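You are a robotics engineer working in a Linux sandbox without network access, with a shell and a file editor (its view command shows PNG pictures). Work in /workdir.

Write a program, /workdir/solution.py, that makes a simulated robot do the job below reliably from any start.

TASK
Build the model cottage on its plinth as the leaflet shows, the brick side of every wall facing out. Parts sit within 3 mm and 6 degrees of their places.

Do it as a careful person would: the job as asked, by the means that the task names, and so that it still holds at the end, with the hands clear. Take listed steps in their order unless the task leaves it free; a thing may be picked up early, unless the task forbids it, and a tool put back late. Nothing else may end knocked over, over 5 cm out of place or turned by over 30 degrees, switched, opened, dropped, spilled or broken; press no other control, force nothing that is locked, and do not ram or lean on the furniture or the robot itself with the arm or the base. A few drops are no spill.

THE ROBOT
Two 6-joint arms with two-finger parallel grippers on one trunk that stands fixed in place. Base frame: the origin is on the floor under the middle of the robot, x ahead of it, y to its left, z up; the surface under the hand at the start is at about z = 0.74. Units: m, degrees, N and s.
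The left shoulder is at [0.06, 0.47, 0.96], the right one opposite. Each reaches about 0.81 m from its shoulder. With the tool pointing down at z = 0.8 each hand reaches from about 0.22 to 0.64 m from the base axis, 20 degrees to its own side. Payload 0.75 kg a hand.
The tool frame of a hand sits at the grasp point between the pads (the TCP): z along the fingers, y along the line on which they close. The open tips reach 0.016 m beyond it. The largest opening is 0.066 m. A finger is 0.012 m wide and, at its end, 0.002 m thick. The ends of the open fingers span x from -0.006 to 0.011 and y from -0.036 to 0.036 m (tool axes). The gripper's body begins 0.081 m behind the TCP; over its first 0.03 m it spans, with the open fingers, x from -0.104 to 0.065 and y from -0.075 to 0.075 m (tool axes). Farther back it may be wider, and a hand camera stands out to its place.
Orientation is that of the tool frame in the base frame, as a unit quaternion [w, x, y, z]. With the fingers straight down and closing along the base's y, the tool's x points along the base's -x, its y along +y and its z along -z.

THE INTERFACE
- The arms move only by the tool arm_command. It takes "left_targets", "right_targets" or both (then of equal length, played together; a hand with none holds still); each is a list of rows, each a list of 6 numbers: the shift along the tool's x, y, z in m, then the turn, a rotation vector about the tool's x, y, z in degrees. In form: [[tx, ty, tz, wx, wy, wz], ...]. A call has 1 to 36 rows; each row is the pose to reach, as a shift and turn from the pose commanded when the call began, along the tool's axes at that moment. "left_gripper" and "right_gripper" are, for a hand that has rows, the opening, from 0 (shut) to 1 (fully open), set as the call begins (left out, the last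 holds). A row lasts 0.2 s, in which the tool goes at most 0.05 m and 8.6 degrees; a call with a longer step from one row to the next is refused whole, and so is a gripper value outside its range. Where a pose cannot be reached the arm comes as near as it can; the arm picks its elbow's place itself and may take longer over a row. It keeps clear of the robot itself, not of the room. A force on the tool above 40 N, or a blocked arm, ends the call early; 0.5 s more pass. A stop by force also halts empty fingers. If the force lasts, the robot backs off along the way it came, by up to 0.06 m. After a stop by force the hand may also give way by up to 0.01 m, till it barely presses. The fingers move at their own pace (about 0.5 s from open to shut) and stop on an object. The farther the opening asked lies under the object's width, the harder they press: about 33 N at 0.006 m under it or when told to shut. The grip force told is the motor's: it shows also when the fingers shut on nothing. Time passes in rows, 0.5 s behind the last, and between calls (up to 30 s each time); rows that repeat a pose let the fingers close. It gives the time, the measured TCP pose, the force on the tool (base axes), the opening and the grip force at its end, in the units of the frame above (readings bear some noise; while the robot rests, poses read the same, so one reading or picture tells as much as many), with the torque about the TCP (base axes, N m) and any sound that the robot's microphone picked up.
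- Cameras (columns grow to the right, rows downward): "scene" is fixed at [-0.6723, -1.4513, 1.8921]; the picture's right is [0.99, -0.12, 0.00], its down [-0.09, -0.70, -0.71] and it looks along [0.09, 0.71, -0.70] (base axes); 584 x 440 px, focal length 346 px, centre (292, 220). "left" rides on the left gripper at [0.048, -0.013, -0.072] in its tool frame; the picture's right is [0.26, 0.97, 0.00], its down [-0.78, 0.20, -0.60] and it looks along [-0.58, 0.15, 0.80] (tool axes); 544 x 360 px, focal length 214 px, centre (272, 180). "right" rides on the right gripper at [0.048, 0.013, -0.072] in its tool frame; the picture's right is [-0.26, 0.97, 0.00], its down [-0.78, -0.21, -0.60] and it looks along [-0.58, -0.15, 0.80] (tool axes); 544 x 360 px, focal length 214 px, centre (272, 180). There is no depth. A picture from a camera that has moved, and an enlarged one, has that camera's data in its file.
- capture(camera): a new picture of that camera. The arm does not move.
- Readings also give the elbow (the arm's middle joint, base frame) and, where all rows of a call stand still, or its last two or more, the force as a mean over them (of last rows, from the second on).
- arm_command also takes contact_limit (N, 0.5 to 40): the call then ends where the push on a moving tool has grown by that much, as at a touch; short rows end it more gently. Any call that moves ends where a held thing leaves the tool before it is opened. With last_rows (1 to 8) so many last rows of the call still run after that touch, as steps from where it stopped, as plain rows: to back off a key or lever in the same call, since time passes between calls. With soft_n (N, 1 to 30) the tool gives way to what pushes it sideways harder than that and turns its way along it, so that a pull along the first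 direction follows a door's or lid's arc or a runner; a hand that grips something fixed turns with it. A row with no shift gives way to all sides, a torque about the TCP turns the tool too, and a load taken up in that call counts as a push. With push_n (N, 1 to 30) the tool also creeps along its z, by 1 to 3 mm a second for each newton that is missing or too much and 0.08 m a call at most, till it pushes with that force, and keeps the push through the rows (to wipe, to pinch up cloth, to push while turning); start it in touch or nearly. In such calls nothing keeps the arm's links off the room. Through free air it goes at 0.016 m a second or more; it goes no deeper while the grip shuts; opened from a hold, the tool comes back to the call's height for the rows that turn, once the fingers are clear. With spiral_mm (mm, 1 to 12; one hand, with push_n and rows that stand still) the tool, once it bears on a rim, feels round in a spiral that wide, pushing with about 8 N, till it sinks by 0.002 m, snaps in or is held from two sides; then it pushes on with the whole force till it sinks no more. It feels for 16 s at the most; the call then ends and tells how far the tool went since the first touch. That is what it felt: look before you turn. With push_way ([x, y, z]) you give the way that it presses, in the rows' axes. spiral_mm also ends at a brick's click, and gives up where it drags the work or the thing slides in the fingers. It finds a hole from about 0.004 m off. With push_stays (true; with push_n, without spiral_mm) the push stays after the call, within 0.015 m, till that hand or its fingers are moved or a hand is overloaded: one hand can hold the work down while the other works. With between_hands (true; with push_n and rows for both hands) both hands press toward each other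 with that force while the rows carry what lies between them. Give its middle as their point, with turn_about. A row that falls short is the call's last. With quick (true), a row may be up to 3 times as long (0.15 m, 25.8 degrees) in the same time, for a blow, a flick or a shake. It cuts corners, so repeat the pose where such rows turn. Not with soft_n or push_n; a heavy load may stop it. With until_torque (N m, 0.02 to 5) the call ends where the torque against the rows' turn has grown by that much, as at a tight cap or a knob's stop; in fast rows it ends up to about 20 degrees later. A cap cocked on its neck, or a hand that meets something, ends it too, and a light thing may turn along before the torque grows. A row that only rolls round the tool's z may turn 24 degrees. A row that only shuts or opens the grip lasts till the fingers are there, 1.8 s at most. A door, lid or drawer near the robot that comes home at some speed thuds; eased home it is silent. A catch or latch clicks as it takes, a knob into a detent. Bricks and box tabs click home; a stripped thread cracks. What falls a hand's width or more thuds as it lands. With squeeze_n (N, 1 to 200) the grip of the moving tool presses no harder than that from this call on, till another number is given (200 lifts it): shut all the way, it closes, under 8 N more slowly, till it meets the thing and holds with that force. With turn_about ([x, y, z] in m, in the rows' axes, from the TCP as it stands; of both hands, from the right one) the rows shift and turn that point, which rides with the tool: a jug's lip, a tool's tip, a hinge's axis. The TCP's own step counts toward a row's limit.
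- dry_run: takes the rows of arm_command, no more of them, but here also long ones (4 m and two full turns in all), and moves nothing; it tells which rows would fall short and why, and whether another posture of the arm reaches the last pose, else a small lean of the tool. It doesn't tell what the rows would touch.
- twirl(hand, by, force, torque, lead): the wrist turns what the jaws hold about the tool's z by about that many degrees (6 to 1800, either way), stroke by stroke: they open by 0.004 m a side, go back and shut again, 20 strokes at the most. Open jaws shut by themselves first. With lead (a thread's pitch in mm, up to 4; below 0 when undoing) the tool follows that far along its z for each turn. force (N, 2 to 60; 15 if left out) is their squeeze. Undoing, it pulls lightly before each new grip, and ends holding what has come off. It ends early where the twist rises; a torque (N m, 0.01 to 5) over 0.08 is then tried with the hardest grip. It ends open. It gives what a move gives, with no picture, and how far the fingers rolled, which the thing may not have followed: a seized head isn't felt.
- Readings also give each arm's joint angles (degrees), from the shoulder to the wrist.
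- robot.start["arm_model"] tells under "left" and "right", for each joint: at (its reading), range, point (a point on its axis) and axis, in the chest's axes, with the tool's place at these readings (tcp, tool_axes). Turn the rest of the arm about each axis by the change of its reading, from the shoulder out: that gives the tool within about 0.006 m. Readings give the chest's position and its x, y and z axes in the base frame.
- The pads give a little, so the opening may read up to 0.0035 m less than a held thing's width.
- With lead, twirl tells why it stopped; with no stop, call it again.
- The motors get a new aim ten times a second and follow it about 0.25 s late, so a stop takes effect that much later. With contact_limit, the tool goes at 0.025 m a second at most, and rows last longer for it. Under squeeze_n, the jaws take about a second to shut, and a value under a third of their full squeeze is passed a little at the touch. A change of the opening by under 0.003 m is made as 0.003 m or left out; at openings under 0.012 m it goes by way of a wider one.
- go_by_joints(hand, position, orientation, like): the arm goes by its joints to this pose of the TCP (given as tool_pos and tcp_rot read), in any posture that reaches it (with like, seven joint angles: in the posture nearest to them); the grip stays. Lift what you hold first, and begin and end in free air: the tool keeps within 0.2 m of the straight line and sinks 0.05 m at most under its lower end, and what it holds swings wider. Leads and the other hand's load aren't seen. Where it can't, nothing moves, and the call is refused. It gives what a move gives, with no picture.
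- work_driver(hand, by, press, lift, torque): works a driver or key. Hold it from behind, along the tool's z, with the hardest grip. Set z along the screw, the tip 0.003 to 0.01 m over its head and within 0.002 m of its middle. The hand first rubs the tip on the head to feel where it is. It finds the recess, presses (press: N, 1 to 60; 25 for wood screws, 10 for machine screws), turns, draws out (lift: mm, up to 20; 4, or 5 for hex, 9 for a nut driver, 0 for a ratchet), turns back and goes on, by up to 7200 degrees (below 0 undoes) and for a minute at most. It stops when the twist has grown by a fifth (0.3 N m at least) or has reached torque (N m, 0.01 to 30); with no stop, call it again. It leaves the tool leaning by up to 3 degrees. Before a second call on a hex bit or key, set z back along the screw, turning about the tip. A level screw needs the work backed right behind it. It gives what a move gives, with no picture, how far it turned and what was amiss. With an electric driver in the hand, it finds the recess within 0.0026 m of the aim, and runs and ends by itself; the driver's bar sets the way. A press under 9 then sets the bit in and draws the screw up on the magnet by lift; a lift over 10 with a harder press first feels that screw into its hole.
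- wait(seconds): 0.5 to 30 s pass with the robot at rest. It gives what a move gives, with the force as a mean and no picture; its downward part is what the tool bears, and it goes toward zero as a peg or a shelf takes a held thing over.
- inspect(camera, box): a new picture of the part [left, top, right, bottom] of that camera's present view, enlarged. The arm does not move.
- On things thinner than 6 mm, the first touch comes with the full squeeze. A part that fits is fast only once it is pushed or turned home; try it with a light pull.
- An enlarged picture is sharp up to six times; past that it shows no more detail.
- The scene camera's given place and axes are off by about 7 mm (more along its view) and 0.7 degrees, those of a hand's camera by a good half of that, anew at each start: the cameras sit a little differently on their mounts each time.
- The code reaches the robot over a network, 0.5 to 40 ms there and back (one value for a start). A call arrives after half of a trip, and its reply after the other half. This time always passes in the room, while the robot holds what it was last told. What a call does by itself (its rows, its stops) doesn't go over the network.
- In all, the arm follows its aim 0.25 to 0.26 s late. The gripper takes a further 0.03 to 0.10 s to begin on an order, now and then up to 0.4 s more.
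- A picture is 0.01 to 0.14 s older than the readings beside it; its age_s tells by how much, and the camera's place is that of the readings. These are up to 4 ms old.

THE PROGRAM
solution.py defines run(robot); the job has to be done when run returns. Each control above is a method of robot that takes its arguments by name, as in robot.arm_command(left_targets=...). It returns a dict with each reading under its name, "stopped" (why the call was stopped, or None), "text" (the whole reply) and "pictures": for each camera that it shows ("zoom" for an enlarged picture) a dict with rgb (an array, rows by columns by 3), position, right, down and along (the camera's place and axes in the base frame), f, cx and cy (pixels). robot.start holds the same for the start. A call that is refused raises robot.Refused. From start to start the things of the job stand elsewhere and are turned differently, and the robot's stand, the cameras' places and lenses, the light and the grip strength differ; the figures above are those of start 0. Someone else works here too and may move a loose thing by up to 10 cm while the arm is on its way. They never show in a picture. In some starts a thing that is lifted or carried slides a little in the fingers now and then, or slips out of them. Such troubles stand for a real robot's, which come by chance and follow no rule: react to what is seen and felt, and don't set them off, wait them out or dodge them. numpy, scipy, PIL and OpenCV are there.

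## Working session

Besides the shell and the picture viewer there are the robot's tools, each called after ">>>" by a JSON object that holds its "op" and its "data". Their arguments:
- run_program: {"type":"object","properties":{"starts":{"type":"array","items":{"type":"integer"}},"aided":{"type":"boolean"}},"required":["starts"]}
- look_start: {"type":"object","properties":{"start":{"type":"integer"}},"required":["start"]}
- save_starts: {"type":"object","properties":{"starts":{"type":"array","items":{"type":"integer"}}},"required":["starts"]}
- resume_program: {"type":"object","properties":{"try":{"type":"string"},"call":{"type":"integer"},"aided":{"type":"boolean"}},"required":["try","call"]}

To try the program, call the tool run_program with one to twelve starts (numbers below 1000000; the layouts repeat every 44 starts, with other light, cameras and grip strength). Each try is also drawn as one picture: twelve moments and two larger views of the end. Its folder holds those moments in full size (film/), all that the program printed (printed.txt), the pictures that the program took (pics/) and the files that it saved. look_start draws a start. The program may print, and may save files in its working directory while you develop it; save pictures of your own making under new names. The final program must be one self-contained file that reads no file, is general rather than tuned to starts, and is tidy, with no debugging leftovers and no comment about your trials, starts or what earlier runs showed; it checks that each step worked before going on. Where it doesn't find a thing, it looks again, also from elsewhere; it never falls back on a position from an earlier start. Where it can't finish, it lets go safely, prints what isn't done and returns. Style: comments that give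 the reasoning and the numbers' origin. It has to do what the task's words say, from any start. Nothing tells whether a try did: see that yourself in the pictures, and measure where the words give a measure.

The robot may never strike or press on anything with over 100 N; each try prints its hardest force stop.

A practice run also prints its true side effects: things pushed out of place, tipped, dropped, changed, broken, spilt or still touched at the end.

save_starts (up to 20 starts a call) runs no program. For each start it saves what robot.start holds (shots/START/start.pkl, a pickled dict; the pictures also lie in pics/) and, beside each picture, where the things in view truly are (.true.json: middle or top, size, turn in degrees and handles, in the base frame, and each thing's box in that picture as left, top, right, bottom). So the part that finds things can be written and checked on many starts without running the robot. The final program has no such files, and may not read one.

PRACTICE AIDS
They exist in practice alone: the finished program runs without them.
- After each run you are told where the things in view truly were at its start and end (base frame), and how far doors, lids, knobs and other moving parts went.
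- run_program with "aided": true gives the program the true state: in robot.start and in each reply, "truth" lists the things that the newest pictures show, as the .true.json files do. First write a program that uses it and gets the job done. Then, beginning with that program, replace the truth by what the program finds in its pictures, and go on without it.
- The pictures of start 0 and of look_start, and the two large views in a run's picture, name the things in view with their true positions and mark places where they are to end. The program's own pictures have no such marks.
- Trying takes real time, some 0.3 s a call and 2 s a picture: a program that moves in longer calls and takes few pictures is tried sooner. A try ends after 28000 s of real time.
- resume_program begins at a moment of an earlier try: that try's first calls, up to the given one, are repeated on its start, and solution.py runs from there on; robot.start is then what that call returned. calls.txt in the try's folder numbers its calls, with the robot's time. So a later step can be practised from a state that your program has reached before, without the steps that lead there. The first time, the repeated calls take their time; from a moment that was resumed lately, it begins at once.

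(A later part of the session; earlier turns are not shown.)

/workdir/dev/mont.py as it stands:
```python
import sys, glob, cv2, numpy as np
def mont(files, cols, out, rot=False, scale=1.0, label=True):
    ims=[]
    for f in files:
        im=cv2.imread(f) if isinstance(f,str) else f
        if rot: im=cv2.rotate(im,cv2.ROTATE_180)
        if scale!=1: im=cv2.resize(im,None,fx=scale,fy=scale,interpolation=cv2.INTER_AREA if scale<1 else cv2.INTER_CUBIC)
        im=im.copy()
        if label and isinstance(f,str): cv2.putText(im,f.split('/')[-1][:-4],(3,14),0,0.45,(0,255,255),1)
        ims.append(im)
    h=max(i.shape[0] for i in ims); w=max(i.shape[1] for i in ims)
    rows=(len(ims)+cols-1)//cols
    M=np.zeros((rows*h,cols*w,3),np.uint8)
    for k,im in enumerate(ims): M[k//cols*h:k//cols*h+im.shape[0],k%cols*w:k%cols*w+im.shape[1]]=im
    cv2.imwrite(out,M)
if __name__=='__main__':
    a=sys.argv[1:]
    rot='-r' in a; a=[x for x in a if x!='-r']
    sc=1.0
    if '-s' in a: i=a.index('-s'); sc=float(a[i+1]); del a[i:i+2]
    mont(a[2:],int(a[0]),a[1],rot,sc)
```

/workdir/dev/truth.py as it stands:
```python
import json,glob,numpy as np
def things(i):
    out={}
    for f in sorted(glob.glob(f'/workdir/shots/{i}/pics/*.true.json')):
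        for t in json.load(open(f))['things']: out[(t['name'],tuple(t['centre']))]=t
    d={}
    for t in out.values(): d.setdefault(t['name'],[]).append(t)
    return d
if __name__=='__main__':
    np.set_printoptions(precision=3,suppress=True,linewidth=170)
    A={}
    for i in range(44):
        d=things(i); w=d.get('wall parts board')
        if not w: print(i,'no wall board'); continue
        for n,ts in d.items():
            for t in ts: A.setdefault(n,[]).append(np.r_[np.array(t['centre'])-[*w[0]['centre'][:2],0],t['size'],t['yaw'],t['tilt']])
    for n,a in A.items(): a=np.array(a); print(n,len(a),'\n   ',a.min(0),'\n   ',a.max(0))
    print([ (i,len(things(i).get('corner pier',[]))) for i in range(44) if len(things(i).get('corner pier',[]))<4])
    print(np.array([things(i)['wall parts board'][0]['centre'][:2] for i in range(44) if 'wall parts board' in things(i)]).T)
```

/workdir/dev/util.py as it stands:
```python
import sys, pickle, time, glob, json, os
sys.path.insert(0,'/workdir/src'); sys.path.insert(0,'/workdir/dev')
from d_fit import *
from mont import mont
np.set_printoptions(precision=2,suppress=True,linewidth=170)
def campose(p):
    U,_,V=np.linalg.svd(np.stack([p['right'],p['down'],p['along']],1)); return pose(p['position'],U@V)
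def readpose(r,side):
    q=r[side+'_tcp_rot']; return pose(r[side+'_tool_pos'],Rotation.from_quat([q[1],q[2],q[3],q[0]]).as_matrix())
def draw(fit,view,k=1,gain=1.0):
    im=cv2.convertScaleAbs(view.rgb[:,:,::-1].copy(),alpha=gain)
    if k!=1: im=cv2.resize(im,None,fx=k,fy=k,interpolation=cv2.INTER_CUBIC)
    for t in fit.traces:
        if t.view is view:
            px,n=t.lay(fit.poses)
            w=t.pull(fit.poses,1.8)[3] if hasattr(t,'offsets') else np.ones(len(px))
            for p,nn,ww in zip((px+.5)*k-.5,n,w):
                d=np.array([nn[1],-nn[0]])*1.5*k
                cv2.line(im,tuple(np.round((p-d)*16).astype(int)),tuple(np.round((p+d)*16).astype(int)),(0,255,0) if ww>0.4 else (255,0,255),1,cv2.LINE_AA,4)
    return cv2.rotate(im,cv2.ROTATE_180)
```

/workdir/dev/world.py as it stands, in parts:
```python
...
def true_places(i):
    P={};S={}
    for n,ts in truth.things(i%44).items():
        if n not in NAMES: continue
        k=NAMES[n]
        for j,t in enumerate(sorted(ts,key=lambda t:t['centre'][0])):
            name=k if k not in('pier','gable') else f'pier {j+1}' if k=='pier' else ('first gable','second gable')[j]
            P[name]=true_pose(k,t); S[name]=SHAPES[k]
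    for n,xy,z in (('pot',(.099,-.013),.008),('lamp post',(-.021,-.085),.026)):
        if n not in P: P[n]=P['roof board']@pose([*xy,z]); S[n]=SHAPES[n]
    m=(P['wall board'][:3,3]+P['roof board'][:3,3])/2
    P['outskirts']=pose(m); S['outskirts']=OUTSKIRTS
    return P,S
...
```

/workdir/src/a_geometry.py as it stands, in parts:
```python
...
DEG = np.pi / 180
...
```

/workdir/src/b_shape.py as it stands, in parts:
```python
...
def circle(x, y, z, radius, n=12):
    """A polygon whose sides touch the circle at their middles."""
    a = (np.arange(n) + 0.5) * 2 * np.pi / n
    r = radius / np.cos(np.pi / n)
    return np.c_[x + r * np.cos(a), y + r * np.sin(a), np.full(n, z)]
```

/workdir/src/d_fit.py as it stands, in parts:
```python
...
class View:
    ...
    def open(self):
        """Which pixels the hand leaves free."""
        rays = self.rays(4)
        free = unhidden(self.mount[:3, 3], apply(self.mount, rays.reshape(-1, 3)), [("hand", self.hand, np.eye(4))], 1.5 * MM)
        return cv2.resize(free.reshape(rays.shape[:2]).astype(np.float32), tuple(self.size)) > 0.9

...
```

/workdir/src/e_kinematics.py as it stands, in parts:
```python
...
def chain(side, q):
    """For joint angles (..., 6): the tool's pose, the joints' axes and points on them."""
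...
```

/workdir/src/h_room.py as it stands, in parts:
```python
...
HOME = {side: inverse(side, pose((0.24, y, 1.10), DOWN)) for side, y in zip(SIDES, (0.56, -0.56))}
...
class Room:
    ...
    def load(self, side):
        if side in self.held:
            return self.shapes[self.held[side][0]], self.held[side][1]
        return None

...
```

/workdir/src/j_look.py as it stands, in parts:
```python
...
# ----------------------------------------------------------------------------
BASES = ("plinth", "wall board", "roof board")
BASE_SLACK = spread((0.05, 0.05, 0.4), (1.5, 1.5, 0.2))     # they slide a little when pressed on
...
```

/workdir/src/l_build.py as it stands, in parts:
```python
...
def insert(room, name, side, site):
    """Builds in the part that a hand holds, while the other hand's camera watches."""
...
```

View /tmp/a.png

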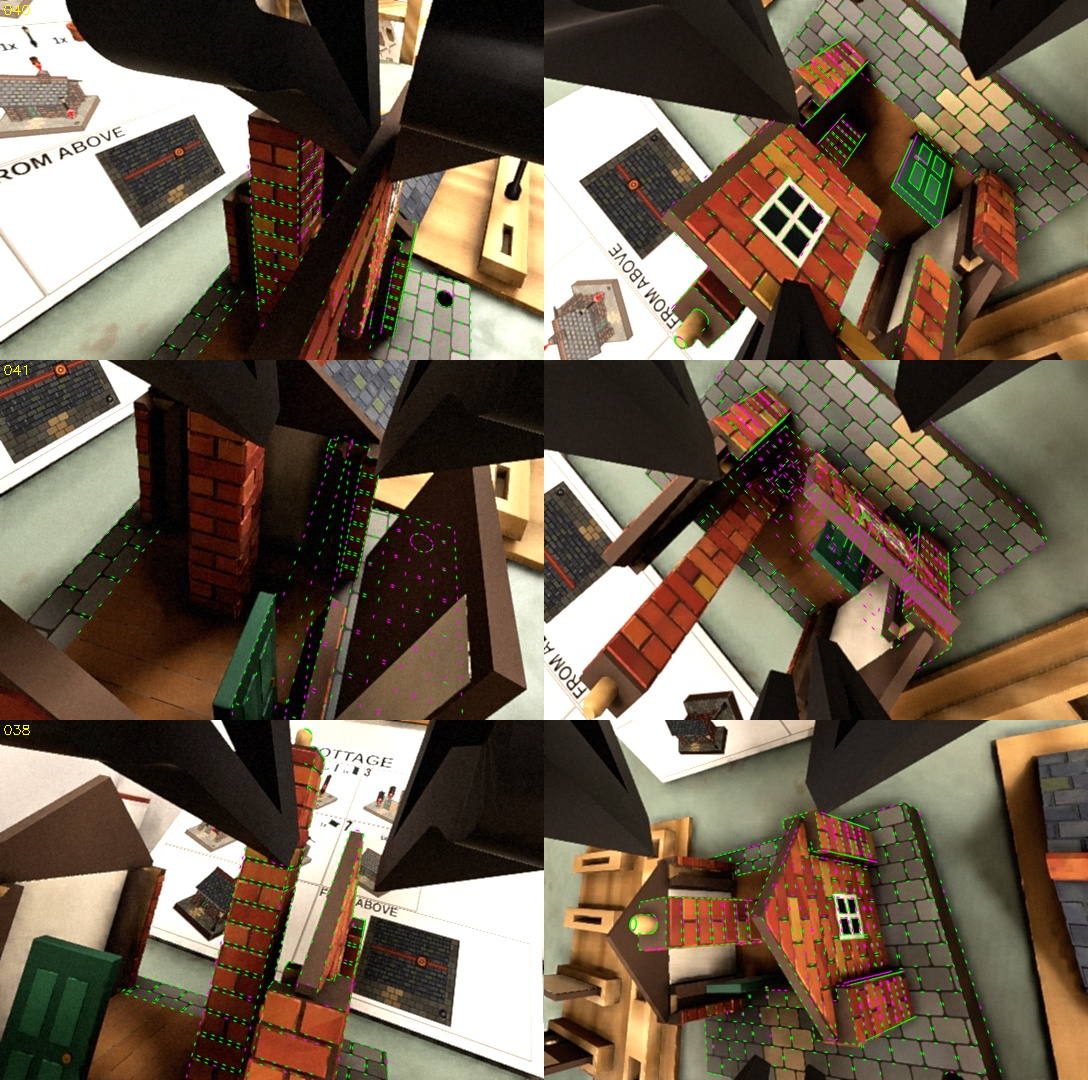

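```bash
cd /workdir/runs; for s in 13 6 40; do echo == $s; grep "hover\|press\|TROUBLE\|judge\|seat" 026_start$s/log.txt | cut -c12-140 | awk '/TROUBLE no arm/{exit} {print}' | grep -v "press 1 \(43\|21\)"; done
```

```text
== 13
 judge pier 1 False [  0.22  -0.15   3.17 -79.93 103.72  -0.03]
 judge pier 2 False [  0.78  -0.28   2.88  -7.63 104.05   0.59]
 judge pier 3 False [  0.25  -0.27   3.37  64.89 104.21  -0.2 ]
 judge pier 4 False [  -0.03    0.04 -125.94  102.3    77.09   -7.06]
 hover door lean [0. 0. 0.] [ 0.35 -0.52 -0.94  2.31  2.66  2.96]
   press 1 2 [-0.5  -0.19  0.04  0.85 -0.07  5.43] [-1.   3.9 11.7]
   press 2 2 [ 0.23 -0.14 -0.45 -0.11  0.35 -0.51] [0.2 0.4 1.5]
   press 1 0 [ 0.03 -0.14 -0.03 -0.13  0.66 -0.3 ] [0.3 0.2 4.3]
 seat 0.0 [ 0.03 -0.14 -0.03 -0.13  0.66 -0.8 ] [0.3 0.2 4.3]
 judge door True [ 0.04 -0.03 -0.27  0.   -0.53 -0.05]
 hover stack lean [0. 0. 0.] [-0.52 -0.42 -2.22  0.46  1.11 -0.39]
   press 1 8 [ 0.07  0.04  0.17 -0.11  0.57 -0.56] [2.3 1.8 1.9]
   press 1 0 [ 0.07 -0.03  0.41 -0.38  0.38  0.72] [2.3 2.6 3.1]
 seat 0.0 [ 0.07 -0.03  0.41 -0.38  0.38  0.22] [2.3 2.6 3.1]
 judge stack True [ 0.15  0.17  0.15 -0.08 -0.02  0.12]
 hover pier 1 lean [0. 0. 0.] [-0.78  0.73 -0.54 -1.48  3.75 -2.53]
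 TROUBLE the pier 1 has shifted in the hand
 judge door True [-0.16  0.16 -0.78 -0.25 -0.53 -0.08]
 judge stack True [ 0.13  0.18  0.42 -0.37  0.08  0.38]
 TROUBLE the pier 1 cannot be built in as it is held
 judge door True [ 0.46 -0.21 -0.3   0.2  -0.15 -0.43]
 judge stack True [ 0.18  0.08  0.88 -0.17 -0.07  0.37]
 hover pier 1 lean [0. 0. 0.] [-1.   -0.48  0.21  1.34  2.46  1.36]
   press 1 7 [ 0.53 -0.35 -0.16  2.23  2.34  6.88] [-7.8 -8.1  7.9]
   press 2 7 [ 0.56  0.38 -0.3   1.86  1.47  5.42] [-4.9 -4.5  8.3]
   press None 7 [ 0.26  0.56 -0.23  0.35 -0.14 -0.56] [-4.5 -4.5  4.8]
   press 1 0 [0.44 0.16 0.08 0.81 0.08 2.74] [-6.6 -8.2  5.9]
   press 2 0 [ 0.21  0.15 -0.28  0.71  0.61  0.62] [-3.5 -4.6  4.5]
 seat 0.0 [ 0.21  0.15 -0.28  0.71  0.61  0.12] [-3.5 -4.6  4.5]
 judge pier 1 True [ 0.34  0.18 -0.17 -0.18  0.41  0.32]
 hover pier 2 lean [0. 0. 0.] [ 0.59 -1.14 -0.14  2.35 -2.78 -0.29]
   press 1 7 [-0.04 -0.02  0.03 -0.04 -0.33 -0.89] [ 1.2 -1.4  1.2]
   press 1 0 [-0.15  0.28 -0.06 -0.56 -1.17 -0.36] [ 0.6 -0.9  2.5]
 seat 0.0 [-0.15  0.28 -0.06 -0.56 -1.17 -0.86] [ 0.6 -0.9  2.5]
 judge pier 2 True [-0.31  0.23  0.25 -0.39 -0.19  0.24]
 hover pier 4 lean [0. 0. 0.] [ 0.6   0.43 -0.02  0.48  0.5  -2.71]
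   press 1 7 [-0.12 -0.1   0.28 -0.53  1.21  1.04] [ 0.9 -1.4  2.6]
   press 1 0 [ 0.22  0.01 -0.09 -0.05  0.1   0.42] [-6.3  9.8  2.1]
 seat 0.0 [ 0.22  0.01 -0.09 -0.05  0.1  -0.08] [-6.3  9.8  2.1]
 judge pier 4 True [ 0.03  0.14 -0.18 -0.39  0.25 -0.09]
 hover pier 3 lean [0. 0. 0.] [-2.4   0.49 -0.8  -1.84 -2.68  2.42]
   press 1 7 [-0.5  -0.27  0.18  0.5  -0.78  4.79] [-1.1  1.  15. ]
   press 2 7 [ 0.3   0.31 -0.39 -0.44 -0.29 -0.64] [-1.8  1.9  0.8]
   press 1 0 [ 0.09  0.03 -0.37 -0.24 -0.06  0.44] [ 1.1 -1.3  5.7]
 seat 0.0 [ 0.09  0.03 -0.37 -0.24 -0.06 -0.06] [ 1.1 -1.3  5.7]
 judge pier 3 True [-0.37  0.07 -0.4   0.04 -0.87  0.64]
 hover first gable lean [0. 0. 0.] [-0.48  1.25 -0.42 -1.67 -3.83  0.23]
   press 1 64 [ 0.14 -0.21 -0.37  0.08 -0.34 -1.3 ] [ 1.3 -0.8  2. ]
   press 1 0 [-0.01 -0.21  0.23  0.57 -0.41  1.58] [ 3.3 -1.6 12. ]
 seat 0.0 [-0.01 -0.21  0.23  0.57 -0.41  1.08] [ 3.3 -1.6 12. ]
 judge first gable True [-0.56 -0.37  0.3   1.09  0.07  0.25]
 hover second gable lean [0. 0. 0.] [ 0.63  1.07 -0.35 -0.64  1.88 -5.26]
   press 1 64 [ 0.09  0.14 -0.14  0.22 -0.97  0.21] [ 0.5 -0.6  1.4]
   press 1 0 [ 0.12 -0.08  0.09  0.03 -0.38 -0.76] [ 0.3 -1.7  1.3]
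 seat 0.0 [ 0.12 -0.08  0.09  0.03 -0.38 -1.26] [ 0.3 -1.7  1.3]
 judge second gable True [-0.51  0.02  0.13  0.56 -0.66  0.34]
 hover doorway wall lean [0. 0. 0.] [-1.08 -0.22 -0.13  4.4  -7.33  2.81]
   press 1 64 [ 0.21 -0.11 -0.18  0.39  0.24 -0.24] [ 0.6 -1.5  1.9]
   press 1 0 [ 0.05 -0.11  0.24  0.27  0.39  1.05] [ 1.3 -0.2  4.4]
 seat 0.0 [ 0.05 -0.11  0.24  0.27  0.39  0.55] [ 1.3 -0.2  4.4]
 judge doorway wall True [-0.06  0.08  0.17  0.16  0.6   0.12]
 hover weathered wall lean [0. 0. 0.] [ 0.02  0.18 -0.7   2.24 -1.41 -1.09]
   press 1 64 [ 0.04  0.12 -0.02  0.35 -0.11 -0.39] [ 1.  -1.8  2.1]
   press 1 0 [ 0.03 -0.03  0.13  0.54  0.33  0.74] [ 1.9 -1.1  4.4]
 seat 0.0 [ 0.03 -0.03  0.13  0.54  0.33  0.24] [ 1.9 -1.1  4.4]
 judge weathered wall True [0.2  0.05 0.16 1.17 0.55 1.18]
 hover roof lean [-0.38 -2.4   0.  ] [ 0.08  0.75 -0.05 -2.44  2.38 -1.47]
   press None 41 [-0.1   0.36 -0.06 -0.64 -0.39 -1.62] [1.  0.4 1. ]
   press None 36 [-0.25  0.37 -0.   -0.41 -0.38 -0.94] [1.5 1.1 0.8]
   press None 21 [-0.03 -0.02 -0.   -0.51 -0.48 -1.81] [0.4 2.1 2.2]
   press None 0 [ 0.39  0.01 -0.01 -0.24  0.61  0.33] [1.2 1.4 3.1]
 seat 0.0 [ 0.39  0.01 -0.01 -0.24  0.61 -0.17] [1.2 1.4 3.1]
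 judge roof True [ 0.26  0.39 -0.11  0.78 -1.15 -0.81]
 hover lamp post lean [0. 0. 0.] [ 0.3  -0.53  0.28 -0.07  0.17 -2.48]
   press 1 7 [ 0.02 -0.1  -0.04 -0.45 -0.21 -1.37] [-1.   0.7  1.1]
   press 1 0 [-0.09  0.19 -0.03  0.02 -0.36  0.2 ] [1.1 2.  9.3]
 seat 0.0 [-0.09  0.19 -0.03  0.02 -0.36 -0.3 ] [1.1 2.  9.3]
 judge lamp post True [-0.25  0.15  0.   -0.23 -0.04 -0.09]
 hover pot lean [-0.62 -0.39  0.  ] [-2.4   0.14 -0.29 -1.61  0.72 -2.63]
   press None 5 [-0.25  0.22 -0.01  0.42  1.01 -2.39] [-1.3 -2.8  1.1]
   press None 1 [ 0.17 -0.1  -0.19  0.15  0.83  2.16] [8.7 7.8 1.8]
 seat 0.0 [ 0.17 -0.1  -0.19  0.15  0.83  2.66] [8.7 7.8 1.8]
 judge pot True [ 0.2   0.39  0.25 -0.67 -0.57  0.04]
 judge stack True [ 0.43  0.23 -0.36 -0.85  1.44  1.04]
 judge pier 1 True [-0.04 -1.36  0.1   0.24  0.17 -0.96]
 judge pier 2 True [ 0.05 -0.24  0.99 -0.5  -0.14 -0.21]
 judge pier 3 True [-0.35 -0.21  1.5   0.04  0.49  0.77]
 judge pier 4 True [-0.09 -0.16  2.23 -0.05 -0.32  0.16]
 judge first gable True [ 0.91  0.23 -1.01  0.04  0.91 -0.05]
 judge second gable True [-1.39  0.58  0.43  0.13 -1.    0.16]
 judge doorway wall True [ 0.15  0.42  0.7  -0.47  0.87  0.28]
 judge roof True [ 0.08 -0.2   0.16  0.25  0.06  0.18]
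 judge lamp post True [ 0.19 -0.17  0.01 -0.08  0.21 -0.51]
 judge pot True [-0.46  0.38  0.03 -0.86  0.76  1.22]
== 6
 judge pier 1 False [ 33.52 -61.06  68.84  64.95  88.67 -10.12]
 judge pier 2 False [  0.07   0.25 -62.54 -82.37  85.98 -10.72]
 judge pier 3 False [ 62.23 -74.58  63.44 -76.11  63.42 -11.04]
 judge pier 4 False [  -0.31    0.36 -135.   -158.99   94.27  -11.29]
 hover door lean [0. 0. 0.] [-0.06 -0.32  0.08  2.15  0.38  2.46]
   press 1 2 [-0.07 -0.04  0.16 -0.29 -0.45 -0.05] [1.4 0.7 2.6]
   press 1 0 [ 0.19 -0.09 -0.25  1.23  0.52  2.08] [-10.4  -7.5   1.7]
 seat 0.0 [ 0.19 -0.09 -0.25  1.23  0.52  1.58] [-10.4  -7.5   1.7]
 judge door True [-0.3  -0.08  0.47  0.38  0.3  -0.2 ]
 hover stack lean [0. 0. 0.] [ 1.16 -1.19 -0.57  8.57  4.9   3.53]
 hover stack lean [0. 0. 0.] [-0.39  0.35 -0.93 -2.87 -1.6  -1.35]
   press 1 8 [ 0.11 -0.    0.11  0.45  0.34  0.05] [9.6 6.3 1. ]
   press 1 0 [ 0.05 -0.16 -0.25  0.68  0.83  1.  ] [ 3.5  2.5 10.3]
 seat 0.0 [ 0.05 -0.16 -0.25  0.68  0.83  0.5 ] [ 3.5  2.5 10.3]
 judge stack True [ 0.31 -0.   -0.43 -0.09  0.49  0.77]
 hover pier 4 lean [0. 0. 0.] [-0.96  0.05 -3.49 -3.74 -2.07 -4.02]
 hover pier 4 lean [0. 0. 0.] [ 0.05  0.29  1.31 -0.41 -0.21 -0.01]
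   press 1 7 [ 0.25  0.12 -0.12 -0.3  -0.37  0.46] [-3.  -1.3  4. ]
   press 1 0 [ 0.22 -0.04 -0.58  0.    0.16  1.  ] [-4.  -1.6  3.8]
 seat 0.0 [ 0.22 -0.04 -0.58  0.    0.16  0.5 ] [-4.  -1.6  3.8]
 judge pier 4 True [-0.    0.23 -2.21 -0.28 -0.19 -0.48]
 hover pier 1 lean [0. 0. 0.] [ 1.06 -1.42  1.38  3.24  0.08  2.33]
   press 1 7 [ 0.62 -0.67  0.39  1.9   2.72  8.66] [-2.7 -3.   3.8]
   press 2 7 [-0.1   0.31 -0.22 -1.33 -0.71 -2.3 ] [-6.2 -6.8  1.5]
   press 1 0 [-0.2   0.02 -0.29  0.41  0.23  1.45] [-6.3 -6.3  2.3]
 seat 0.0 [-0.2   0.02 -0.29  0.41  0.23  0.95] [-6.3 -6.3  2.3]
 judge pier 1 True [ 0.38 -0.02  0.52 -0.08  0.42  0.19]
 TROUBLE no free way for the left arm
 judge door True [-0.04  0.16  0.87  0.1   0.52 -0.31]
 judge stack True [-0.1   0.17 -0.01 -0.61 -0.16  0.49]
 judge pier 1 True [-0.13  0.06 -0.57 -0.21  0.29  0.32]
 judge pier 4 True [-0.03  0.54 -0.8  -0.67  0.04  0.24]
 hover pier 2 lean [0. 0. 0.] [ 0.54  0.48 -0.06 -2.18  0.82  1.05]
   press 1 7 [ 0.11 -0.87 -0.12  0.85  0.32  6.22] [-9.7 -6.7 11.2]
   press 2 7 [ 0.34 -0.71 -0.22  0.61  1.01  5.61] [-5.4 -3.1  9.6]
   press None 7 [ 0.28  0.28 -0.32 -1.21  0.02 -2.21] [-5.9 -3.6  4.3]
   press 1 0 [ 0.27 -0.07 -0.18 -0.3   0.14  1.22] [-8.6 -3.3  5. ]
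 seat 0.0 [ 0.27 -0.07 -0.18 -0.3   0.14  0.72] [-8.6 -3.3  5. ]
 judge pier 2 True [ 0.08  0.2   1.13 -0.51  0.55  0.33]
 hover pier 3 lean [0. 0. 0.] [ 0.4  -1.34 -0.98  1.28  2.   -0.56]
   press 1 7 [ 0.19  0.04  0.08 -0.24  0.04  0.67] [-6.5 -5.5  0.5]
   press 1 0 [ 0.2  -0.09 -0.01 -0.09 -0.47  0.78] [-8.4 -5.7  4.2]
 seat 0.0 [ 0.2  -0.09 -0.01 -0.09 -0.47  0.28] [-8.4 -5.7  4.2]
 judge pier 3 True [ 0.59  0.09  0.71 -0.72  0.29  0.22]
 hover first gable lean [0. 0. 0.] [ 0.19 -0.84 -0.27  4.21 -3.41 -4.8 ]
   press 1 64 [-0.03 -0.18  0.45 -0.7   0.03 -4.24] [0.3 1.9 2.3]
   press 1 0 [-0.17 -0.29  0.27  1.09 -0.07  0.91] [-1.   2.  10.2]
 seat 0.0 [-0.17 -0.29  0.27  1.09 -0.07  0.41] [-1.   2.  10.2]
 judge first gable True [ 0.97 -0.45 -0.06  0.3   1.19  1.52]
 TROUBLE a straight move is out of the right arm's reach
 judge door True [-0.37 -0.08  0.27  0.29  0.08  0.01]
 judge stack True [-0.18  0.3   0.29 -0.87 -0.01  0.45]
 judge pier 1 True [-0.09 -0.05  0.07 -0.63  0.17  0.06]
 judge pier 2 True [-0.01  0.13  0.11 -0.28  0.36  0.49]
 judge pier 3 True [-0.45  0.27 -0.15 -0.9  -0.02  0.17]
 judge pier 4 True [ 0.07 -0.28 -0.77  0.56  0.42  0.12]
 judge first gable True [-0.3   0.29 -0.1  -0.6  -0.66  0.55]
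 hover second gable lean [0. 0. 0.] [-0.3   1.39  0.68 -2.15 -0.31 -8.42]
   press 1 64 [-0.04 -0.32 -0.03 -0.2   0.23 -0.09] [ 0.7 -0.8  1.6]
   press 2 21 [ 0.07 -0.28 -0.48  1.5   0.25  0.08] [-2.4 -1.1  1.5]
   press 1 0 [-0.29 -0.33  0.1   0.28  0.72  2.3 ] [-2.7 -3.5  3.5]
 seat 0.0 [-0.29 -0.33  0.1   0.28  0.72  1.8 ] [-2.7 -3.5  3.5]
 judge second gable True [-0.45  0.59 -0.9  -1.02 -1.29  0.59]
 hover doorway wall lean [0. 0. 0.] [ 0.67  0.32  0.17 -1.53 -1.51  1.1 ]
   press 1 64 [ 0.15  0.05  0.03  0.03  1.02 -1.96] [ 0.9 -0.3  1.9]
   press 1 48 [ 0.24  0.14 -0.06 -0.74  0.6  -2.92] [-0.2  0.4  0.8]
 seat 0.048 [ 0.24  0.14 -0.06 -0.74  0.6  -3.42] [-0.2  0.4  0.8]
 judge doorway wall True [ 0.23 -0.23  0.35 -1.09  0.66  1.36]
 hover weathered wall lean [0. 0. 0.] [ 1.57 -0.11 -0.09  0.45  2.28  3.  ]
   press 1 64 [-0.05 -0.    0.26 -0.71 -0.18 -0.96] [0.9 0.  1.7]
   press 1 48 [ 0.06 -0.    0.3  -0.47 -0.19 -0.79] [1.2 0.4 2.4]
 seat 0.048 [ 0.06 -0.    0.3  -0.47 -0.19 -1.29] [1.2 0.4 2.4]
 judge weathered wall True [ 0.6   0.1   0.51 -0.21 -0.13  0.54]
 TROUBLE the roof has left the right hand
 judge door True [ 0.06  0.05  0.43  0.27  0.45 -0.02]
 judge stack True [ 0.15  0.25  0.25 -1.02 -0.07  1.26]
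 judge pier 1 True [ 0.42  0.4   1.55 -1.44  0.25  0.78]
 judge pier 2 True [ 0.28  0.79 -1.19 -1.12 -0.06  0.35]
 judge pier 3 True [ 0.34 -0.89  2.32  0.98  0.88 -0.39]
 judge pier 4 True [ 0.16 -0.24  0.62  0.46 -0.18  0.2 ]
 judge first gable True [ 0.41 -0.19 -0.56  0.03 -0.04  1.15]
 judge second gable True [ 0.48  0.52 -0.15 -1.15  0.4   0.78]
 judge doorway wall True [ 0.08  0.55  0.74 -0.96  0.19 -0.06]
 judge weathered wall True [ 0.    0.38  0.29  0.02  0.49 -0.58]
 judge roof False [   0.26    0.      0.77    6.23 -224.31  -82.06]
 hover roof lean [-0.18 -4.96  0.  ] [-1.91  0.37  0.19  0.79  4.2   1.98]
   press None 41 [ 0.11 -0.01 -0.23 -0.43  0.1   0.8 ] [11.2  6.1  0.3]
   press None 36 [ 0.59 -0.43 -0.21 -0.65  0.54  2.74] [-0.5  0.   5. ]
 hover roof lean [-0.94 -1.05  0.  ] [-1.24 -1.54 -0.79  1.87 -5.01  0.63]
   press None 41 [-0.11  0.48 -0.29 -0.74  0.46 -5.08] [-3.1 -2.2 -0.1]
   press None 36 [-0.32  0.53 -0.19 -1.94 -1.85 -5.76] [ 7.5  4.7 -2.3]
   press None 21 [-0.01  0.31 -0.1  -1.58 -1.12 -1.89] [0.8 0.  1.6]
   press None 0 [ 0.36  0.06 -0.16  0.06  0.22  3.03] [5.3 1.  7.1]
 seat 0.0 [ 0.36  0.06 -0.16  0.06  0.22  2.53] [5.3 1.  7.1]
 judge roof False [ 0.16  0.08  0.1  -1.86 -1.38 -0.56]
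 TROUBLE the roof does not sit right
 judge stack True [ 0.35 -0.27 -0.73  0.05  0.74  0.89]
 judge pier 1 True [ 0.1  -0.45  1.79 -0.67 -1.1  -0.07]
 judge pier 2 True [-0.33 -0.5  -1.31  0.34 -0.35  0.28]
 judge pier 3 True [ 0.45 -0.11  0.58 -0.1   0.01 -0.11]
 judge pier 4 False [ 0.45 -2.22 -0.21 -0.81 -3.53 -3.41]
 judge first gable True [ 0.78 -0.67  0.7  -0.93  0.9   1.08]
 judge second gable True [-0.45  1.04  0.73 -1.19 -0.45  0.21]
 judge doorway wall True [ 0.13 -0.6   0.61 -1.16  0.52  0.86]
== 40
 judge pier 1 False [ -0.8    0.2    7.34 -50.88 124.15  -0.54]
 judge pier 2 False [  -9.15  117.72 -114.98 -132.42   24.35  -12.81]
 judge pier 3 False [ 73.56 -58.65 -54.94 -61.31 103.94  -6.53]
 judge pier 4 False [ 29.14  85.37 -20.56  73.93 169.49 -14.9 ]
 hover door lean [0. 0. 0.] [ 1.3  -1.05 -1.78  2.49  2.25  0.37]
   press 1 2 [ 0.26 -0.07 -0.09  0.86  0.79  2.  ] [4.5 3.3 9.1]
   press 1 0 [ 0.27 -0.16 -0.05  0.8   1.19  3.37] [0.8 1.6 4.5]
   press 2 0 [-0.14  0.33 -0.36 -0.07 -1.05 -1.45] [0.2 0.  2.3]
 seat 0.0 [-0.14  0.33 -0.36 -0.07 -1.05 -1.95] [0.2 0.  2.3]
 judge door True [ 0.94 -0.48 -1.29  0.47  0.6  -0.06]
 hover stack lean [0. 0. 0.] [ 0.01 -0.86 -0.17  2.74  1.15  0.91]
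   press 1 8 [ 0.2  -0.02 -0.05  0.09  0.71 -0.04] [1.2 0.8 2.6]
   press 1 0 [ 0.14 -0.28  0.    0.24  0.1   0.21] [2.1 1.6 5.9]
 seat 0.0 [ 0.14 -0.28  0.    0.24  0.1  -0.29] [2.1 1.6 5.9]
 judge stack True [ 0.08  0.15 -2.56 -0.24 -0.4  -0.42]
 hover pier 2 lean [0. 0. 0.] [-0.11 -0.48 -0.98  0.01  3.46 -0.12]
   press 1 7 [ 0.18 -0.18  0.07  0.53 -0.31  0.96] [-0.4 -0.1  2.4]
   press 1 0 [ 0.17 -0.23  0.12  0.31 -0.23  0.59] [-4.3 -2.   4.2]
 seat 0.0 [ 0.17 -0.23  0.12  0.31 -0.23  0.09] [-4.3 -2.   4.2]
 judge pier 2 True [ 0.21  0.31 -0.25 -0.36  0.   -0.03]
 hover pier 1 lean [0. 0. 0.] [-0.75  1.02  1.22 -4.6  -3.26 -5.05]
   press 1 7 [-0.08 -0.47  0.41  2.09  1.16  6.52] [-6.3 -7.4  4.8]
   press 2 7 [-0.27  0.11 -0.1  -0.25 -0.78 -4.42] [-4.2 -6.9 -0.9]
   press 1 0 [-0.11 -0.19 -0.01 -0.1  -0.4   1.59] [1.6 0.9 4.4]
 seat 0.0 [-0.11 -0.19 -0.01 -0.1  -0.4   1.09] [1.6 0.9 4.4]
 judge pier 1 True [ 0.58  0.4   0.14  0.26  0.09 -0.12]
 hover pier 3 lean [0. 0. 0.] [-0.37  1.06  0.57 -5.49 -1.86 -8.41]
 hover pier 3 lean [0. 0. 0.] [ 0.42  0.65 -0.63 -0.03 -0.15  0.01]
   press 1 7 [ 0.46 -0.05 -0.14 -0.28  2.03  5.97] [-3.9 -0.8 10.1]
   press 2 7 [ 0.15  0.65  0.05 -1.16  1.65 -2.23] [-0.6  0.2  1. ]
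   press 1 0 [ 0.19  0.63 -0.04 -1.34  1.29  1.47] [-2.7 -0.5  6.1]
 seat 0.0 [ 0.19  0.63 -0.04 -1.34  1.29  0.97] [-2.7 -0.5  6.1]
 judge pier 3 True [-0.11 -0.04  0.23 -0.64 -0.18  0.36]
```

```bash
cd /workdir/runs/026_start30; ls; sed -n '452,457p' calls.txt | cut -c1-400; cat > /tmp/q.py <<'E'
import sys; sys.path.insert(0,'/workdir/dev')
from world import *
for n in (455,467):
    d,arms,names=pickle.load(open(f'/workdir/runs/026_start30/cp/{n}.pkl','rb'))
    for s,a in arms.items():
        q=a['reading']+a['offsets']; t,ax,p=chain(s,q); print(n,s,(q/DEG).round(),'elbow',p[2],'wrist',p[3],'tool',t[:3,3],t[:3,2])
print(HOME['left']/DEG)
E
python /tmp/q.py; ls pics | tail -8
```

```text
calls.txt
cp
film
film.png
fits
log.txt
moves.txt
pics
printed.txt
solution.py
452 1224.2 s inspect
453 1227.0 s arm_command
454 1227.0 s inspect
455 1230.3 s arm_command
456 1232.5 s arm_command
457 1238.0 s arm_command
455 left [ 45.   6. 108. -31. 104.  43.] elbow [0.12 0.53 1.25] wrist [0.32 0.73 1.13] tool [0.31 0.58 1.  ] [-0.04 -0.75 -0.66]
455 right [-27. -29. 110.   0. 100. -27.] elbow [-0.02 -0.43  1.25] wrist [ 0.24 -0.56  1.3 ] tool [ 0.24 -0.56  1.1 ] [ 0.  0. -1.]
467 left [ 39.  11.  94. -32. 103. 111.] elbow [0.15 0.54 1.24] wrist [0.37 0.73 1.16] tool [0.37 0.59 1.02] [-0.01 -0.67 -0.74]
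467 right [-26. -29. 110.   0. 100. -26.] elbow [-0.02 -0.43  1.25] wrist [ 0.24 -0.56  1.3 ] tool [ 0.24 -0.56  1.1 ] [-0.01  0.01 -1.  ]
[ 26.57 -29.27 109.88   0.    99.39  26.57]
513_zoom.json
513_zoom.png
515_zoom.json
515_zoom.png
518_zoom.json
518_zoom.png
520_zoom.json
520_zoom.png
```

```bash
cd /workdir; python - <<'E'
import cv2,glob,json,numpy as np,sys
sys.path.insert(0,'dev')
from mont import mont
ims=[]
for s in (0,6,13,30,40,18):
    im=cv2.imread(f'shots/{s}/pics/000_scene.png'); j=json.load(open(f'shots/{s}/pics/000_scene.json')) 
    if s==0: print(j)
    R=np.array([j['right'],j['down'],j['along']]); p=np.array(j['position'])
    def px(P): l=R@(np.array(P)-p); return l[:2]/l[2]*j['f']+[j['cx'],j['cy']]
    c=px((.25,.4,1.1)); x0,y0=int(c[0]-110),max(0,int(c[1]-80)); im=cv2.resize(im[y0:y0+180,x0:x0+220],None,fx=2.4,fy=2.4,interpolation=cv2.INTER_CUBIC)
    for P in ((.32,.73,1.13),(.32,.73,.74),(.37,.73,1.16)): cv2.circle(im,tuple(((px(P)-[x0,y0])*2.4).astype(int)),3,(0,0,255),-1)
    cv2.putText(im,str(s),(5,15),0,.6,(0,255,255),2); ims.append(im)
mont(ims,3,'/tmp/a.png')
E
```

```text
{'position': [-0.6723, -1.4513, 1.8921], 'right': [0.9922, -0.1243, 0.0], 'down': [-0.0872, -0.6959, -0.7128], 'along': [0.0886, 0.7073, -0.7014], 'f': 346.2, 'cx': 292.0, 'cy': 220.0, 'age_s': 0.098}Traceback (most recent call last):
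  File "<stdin>", line 10, in <module>
cv2.error: OpenCV(4.12.0) /io/opencv/modules/imgproc/src/resize.cpp:4208: error: (-215:Assertion failed) !ssize.empty() in function 'resize'
```

View /tmp/a.png

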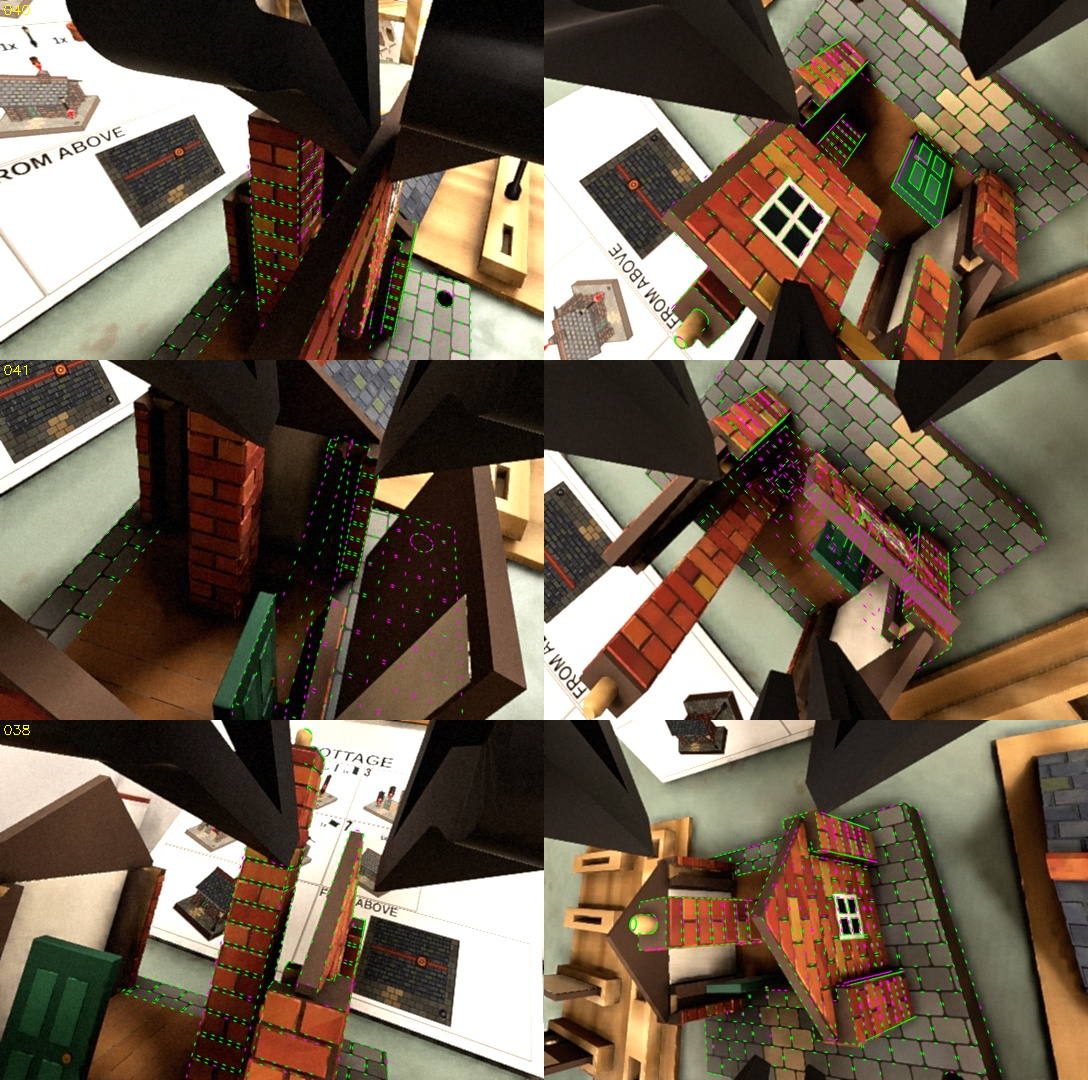

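```bash
cd /workdir; python - <<'E'
import cv2,glob,json,numpy as np,sys
sys.path.insert(0,'dev')
from mont import mont
ims=[]
for s in (0,6,13,30,40,18):
    im=cv2.imread(f'shots/{s}/pics/000_scene.png'); j=json.load(open(f'shots/{s}/pics/000_scene.json')) 
    R=np.array([j['right'],j['down'],j['along']]); p=np.array(j['position']); print(s,p)
    def px(P): l=R@(np.array(P)-p); return l[:2]/l[2]*j['f']+[j['cx'],j['cy']]
    c=px((.25,.4,1.1)); x0,y0=max(0,int(c[0]-110)),max(0,int(c[1]-80)); im=cv2.resize(im[y0:y0+180,x0:x0+220],None,fx=2.4,fy=2.4,interpolation=cv2.INTER_CUBIC)
    for P in ((.32,.73,1.13),(.32,.73,.74),(.37,.73,1.16)): cv2.circle(im,tuple(((px(P)-[x0,y0])*2.4).astype(int)),3,(0,0,255),-1)
    cv2.putText(im,str(s),(5,15),0,.6,(0,255,255),2); ims.append(im)
mont(ims,3,'/tmp/b.png')
E
```

```text
0 [-0.6723 -1.4513  1.8921]
6 [-0.3024 -1.9371  1.9199]
13 [-0.5281 -1.3664  1.8982]
30 [-1.1397 -1.0231  2.017 ]
40 [-1.0492 -1.588   2.1639]
18 [-0.9948  0.6716  2.0762]
```

View /tmp/b.png

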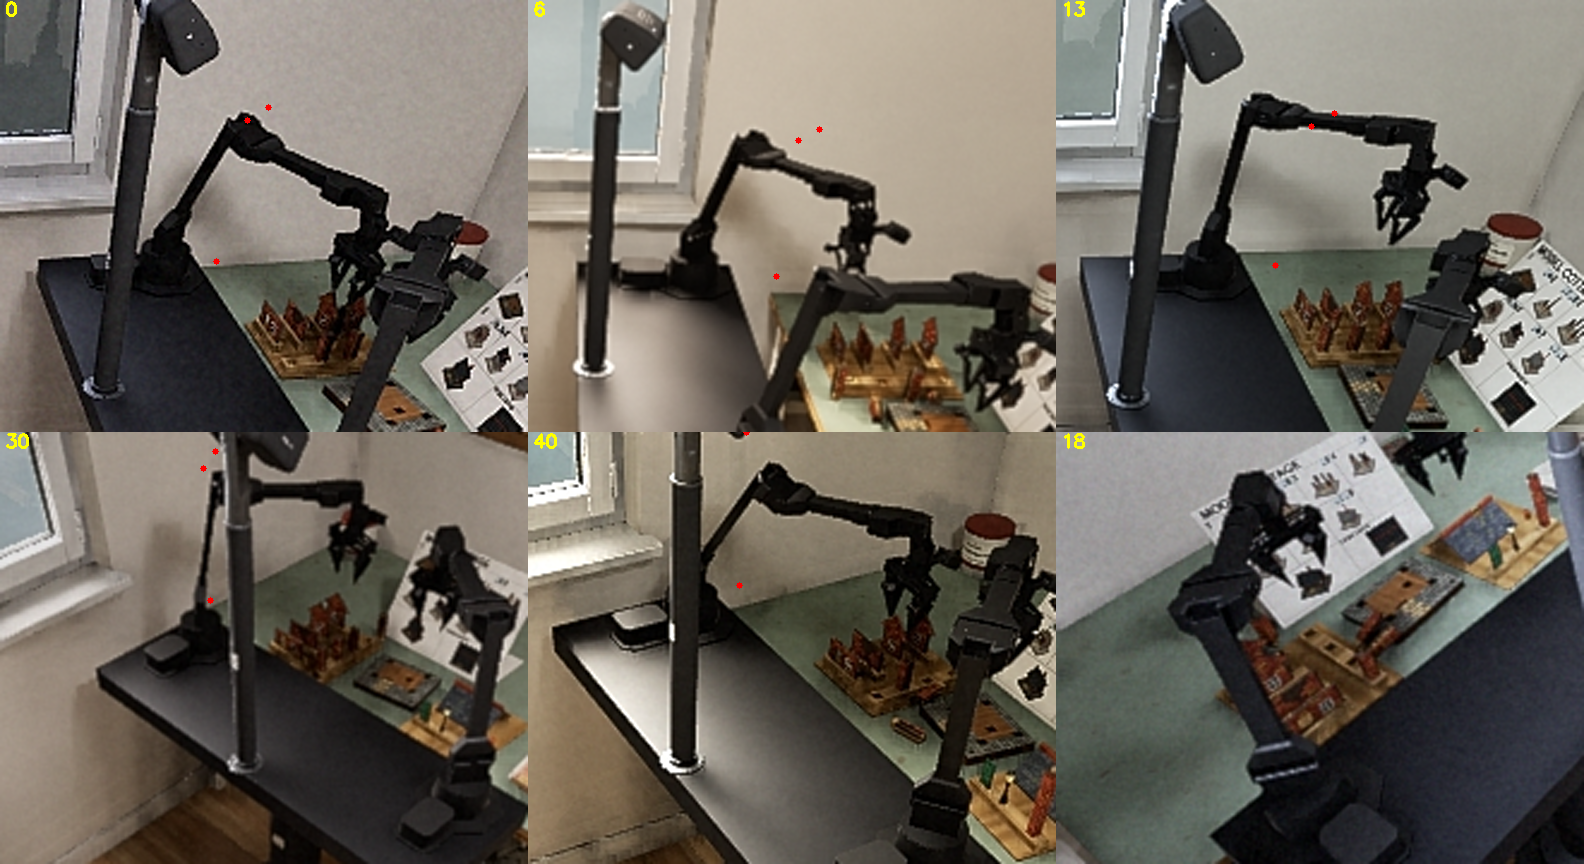

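```bash
cd /workdir/dev; cat > t42.py <<'E'
from world import *
from j_look import *
ims=[]
for s in (0,6,13,30,21,9):
    im=cv2.imread(f'/workdir/shots/{s}/pics/000_scene.png'); j=json.load(open(f'/workdir/shots/{s}/pics/000_scene.json')) 
    P,S=true_places(s); m=P['outskirts'][:3,3]; w=P['wall board'][:3,3]; print(s,m,w,np.array(j['position']))
    R=np.array([j['right'],j['down'],j['along']]); p=np.array(j['position'])
    def px(P): l=R@(np.array(P)-p); return l[:2]/l[2]*j['f']+[j['cx'],j['cy']]
    c=px(w+(.1,-.5,0)); x0,y0=np.clip(int(c[0]-140),0,584-280),max(0,int(c[1]-120)); k=2.0; im=cv2.resize(im[y0:y0+240,x0:x0+280],None,fx=k,fy=k,interpolation=cv2.INTER_CUBIC)
    def line(a,b,col=(0,0,255)): cv2.line(im,*[tuple(((px(w+q)-[x0,y0])*k).astype(int)) for q in (a,b)],col,1,cv2.LINE_AA)
    x1,x2,y1,y2=-.2,.55,.47,-1.03
    for a,b in (((x1,y1,0),(x2,y1,0)),((x2,y1,0),(x2,y2,0)),((x2,y2,0),(x1,y2,0)),((x1,y2,0),(x1,y1,0))): line(a,b)
    for y in (-1.1,):
        for x in (.2,.55): line((x,y,-.74),(x,y,.3),(255,255,0))
    cv2.putText(im,str(s),(5,15),0,.6,(0,255,255),2); ims.append(im)
mont(ims,3,'/tmp/b.png')
E
python t42.py
```

```text
0 [ 0.4  -0.04  0.74] [0.41 0.23 0.74] [-0.67 -1.45  1.89]
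6 [ 0.51 -0.08  0.74] [0.51 0.18 0.74] [-0.3  -1.94  1.92]
13 [0.41 0.06 0.74] [0.41 0.34 0.74] [-0.53 -1.37  1.9 ]
30 [0.41 0.02 0.74] [0.41 0.29 0.74] [-1.14 -1.02  2.02]
21 [0.4  0.01 0.74] [0.41 0.28 0.74] [-0.91 -1.35  1.87]
9 [0.41 0.11 0.74] [0.41 0.39 0.74] [-0.9   0.67  2.2 ]
```

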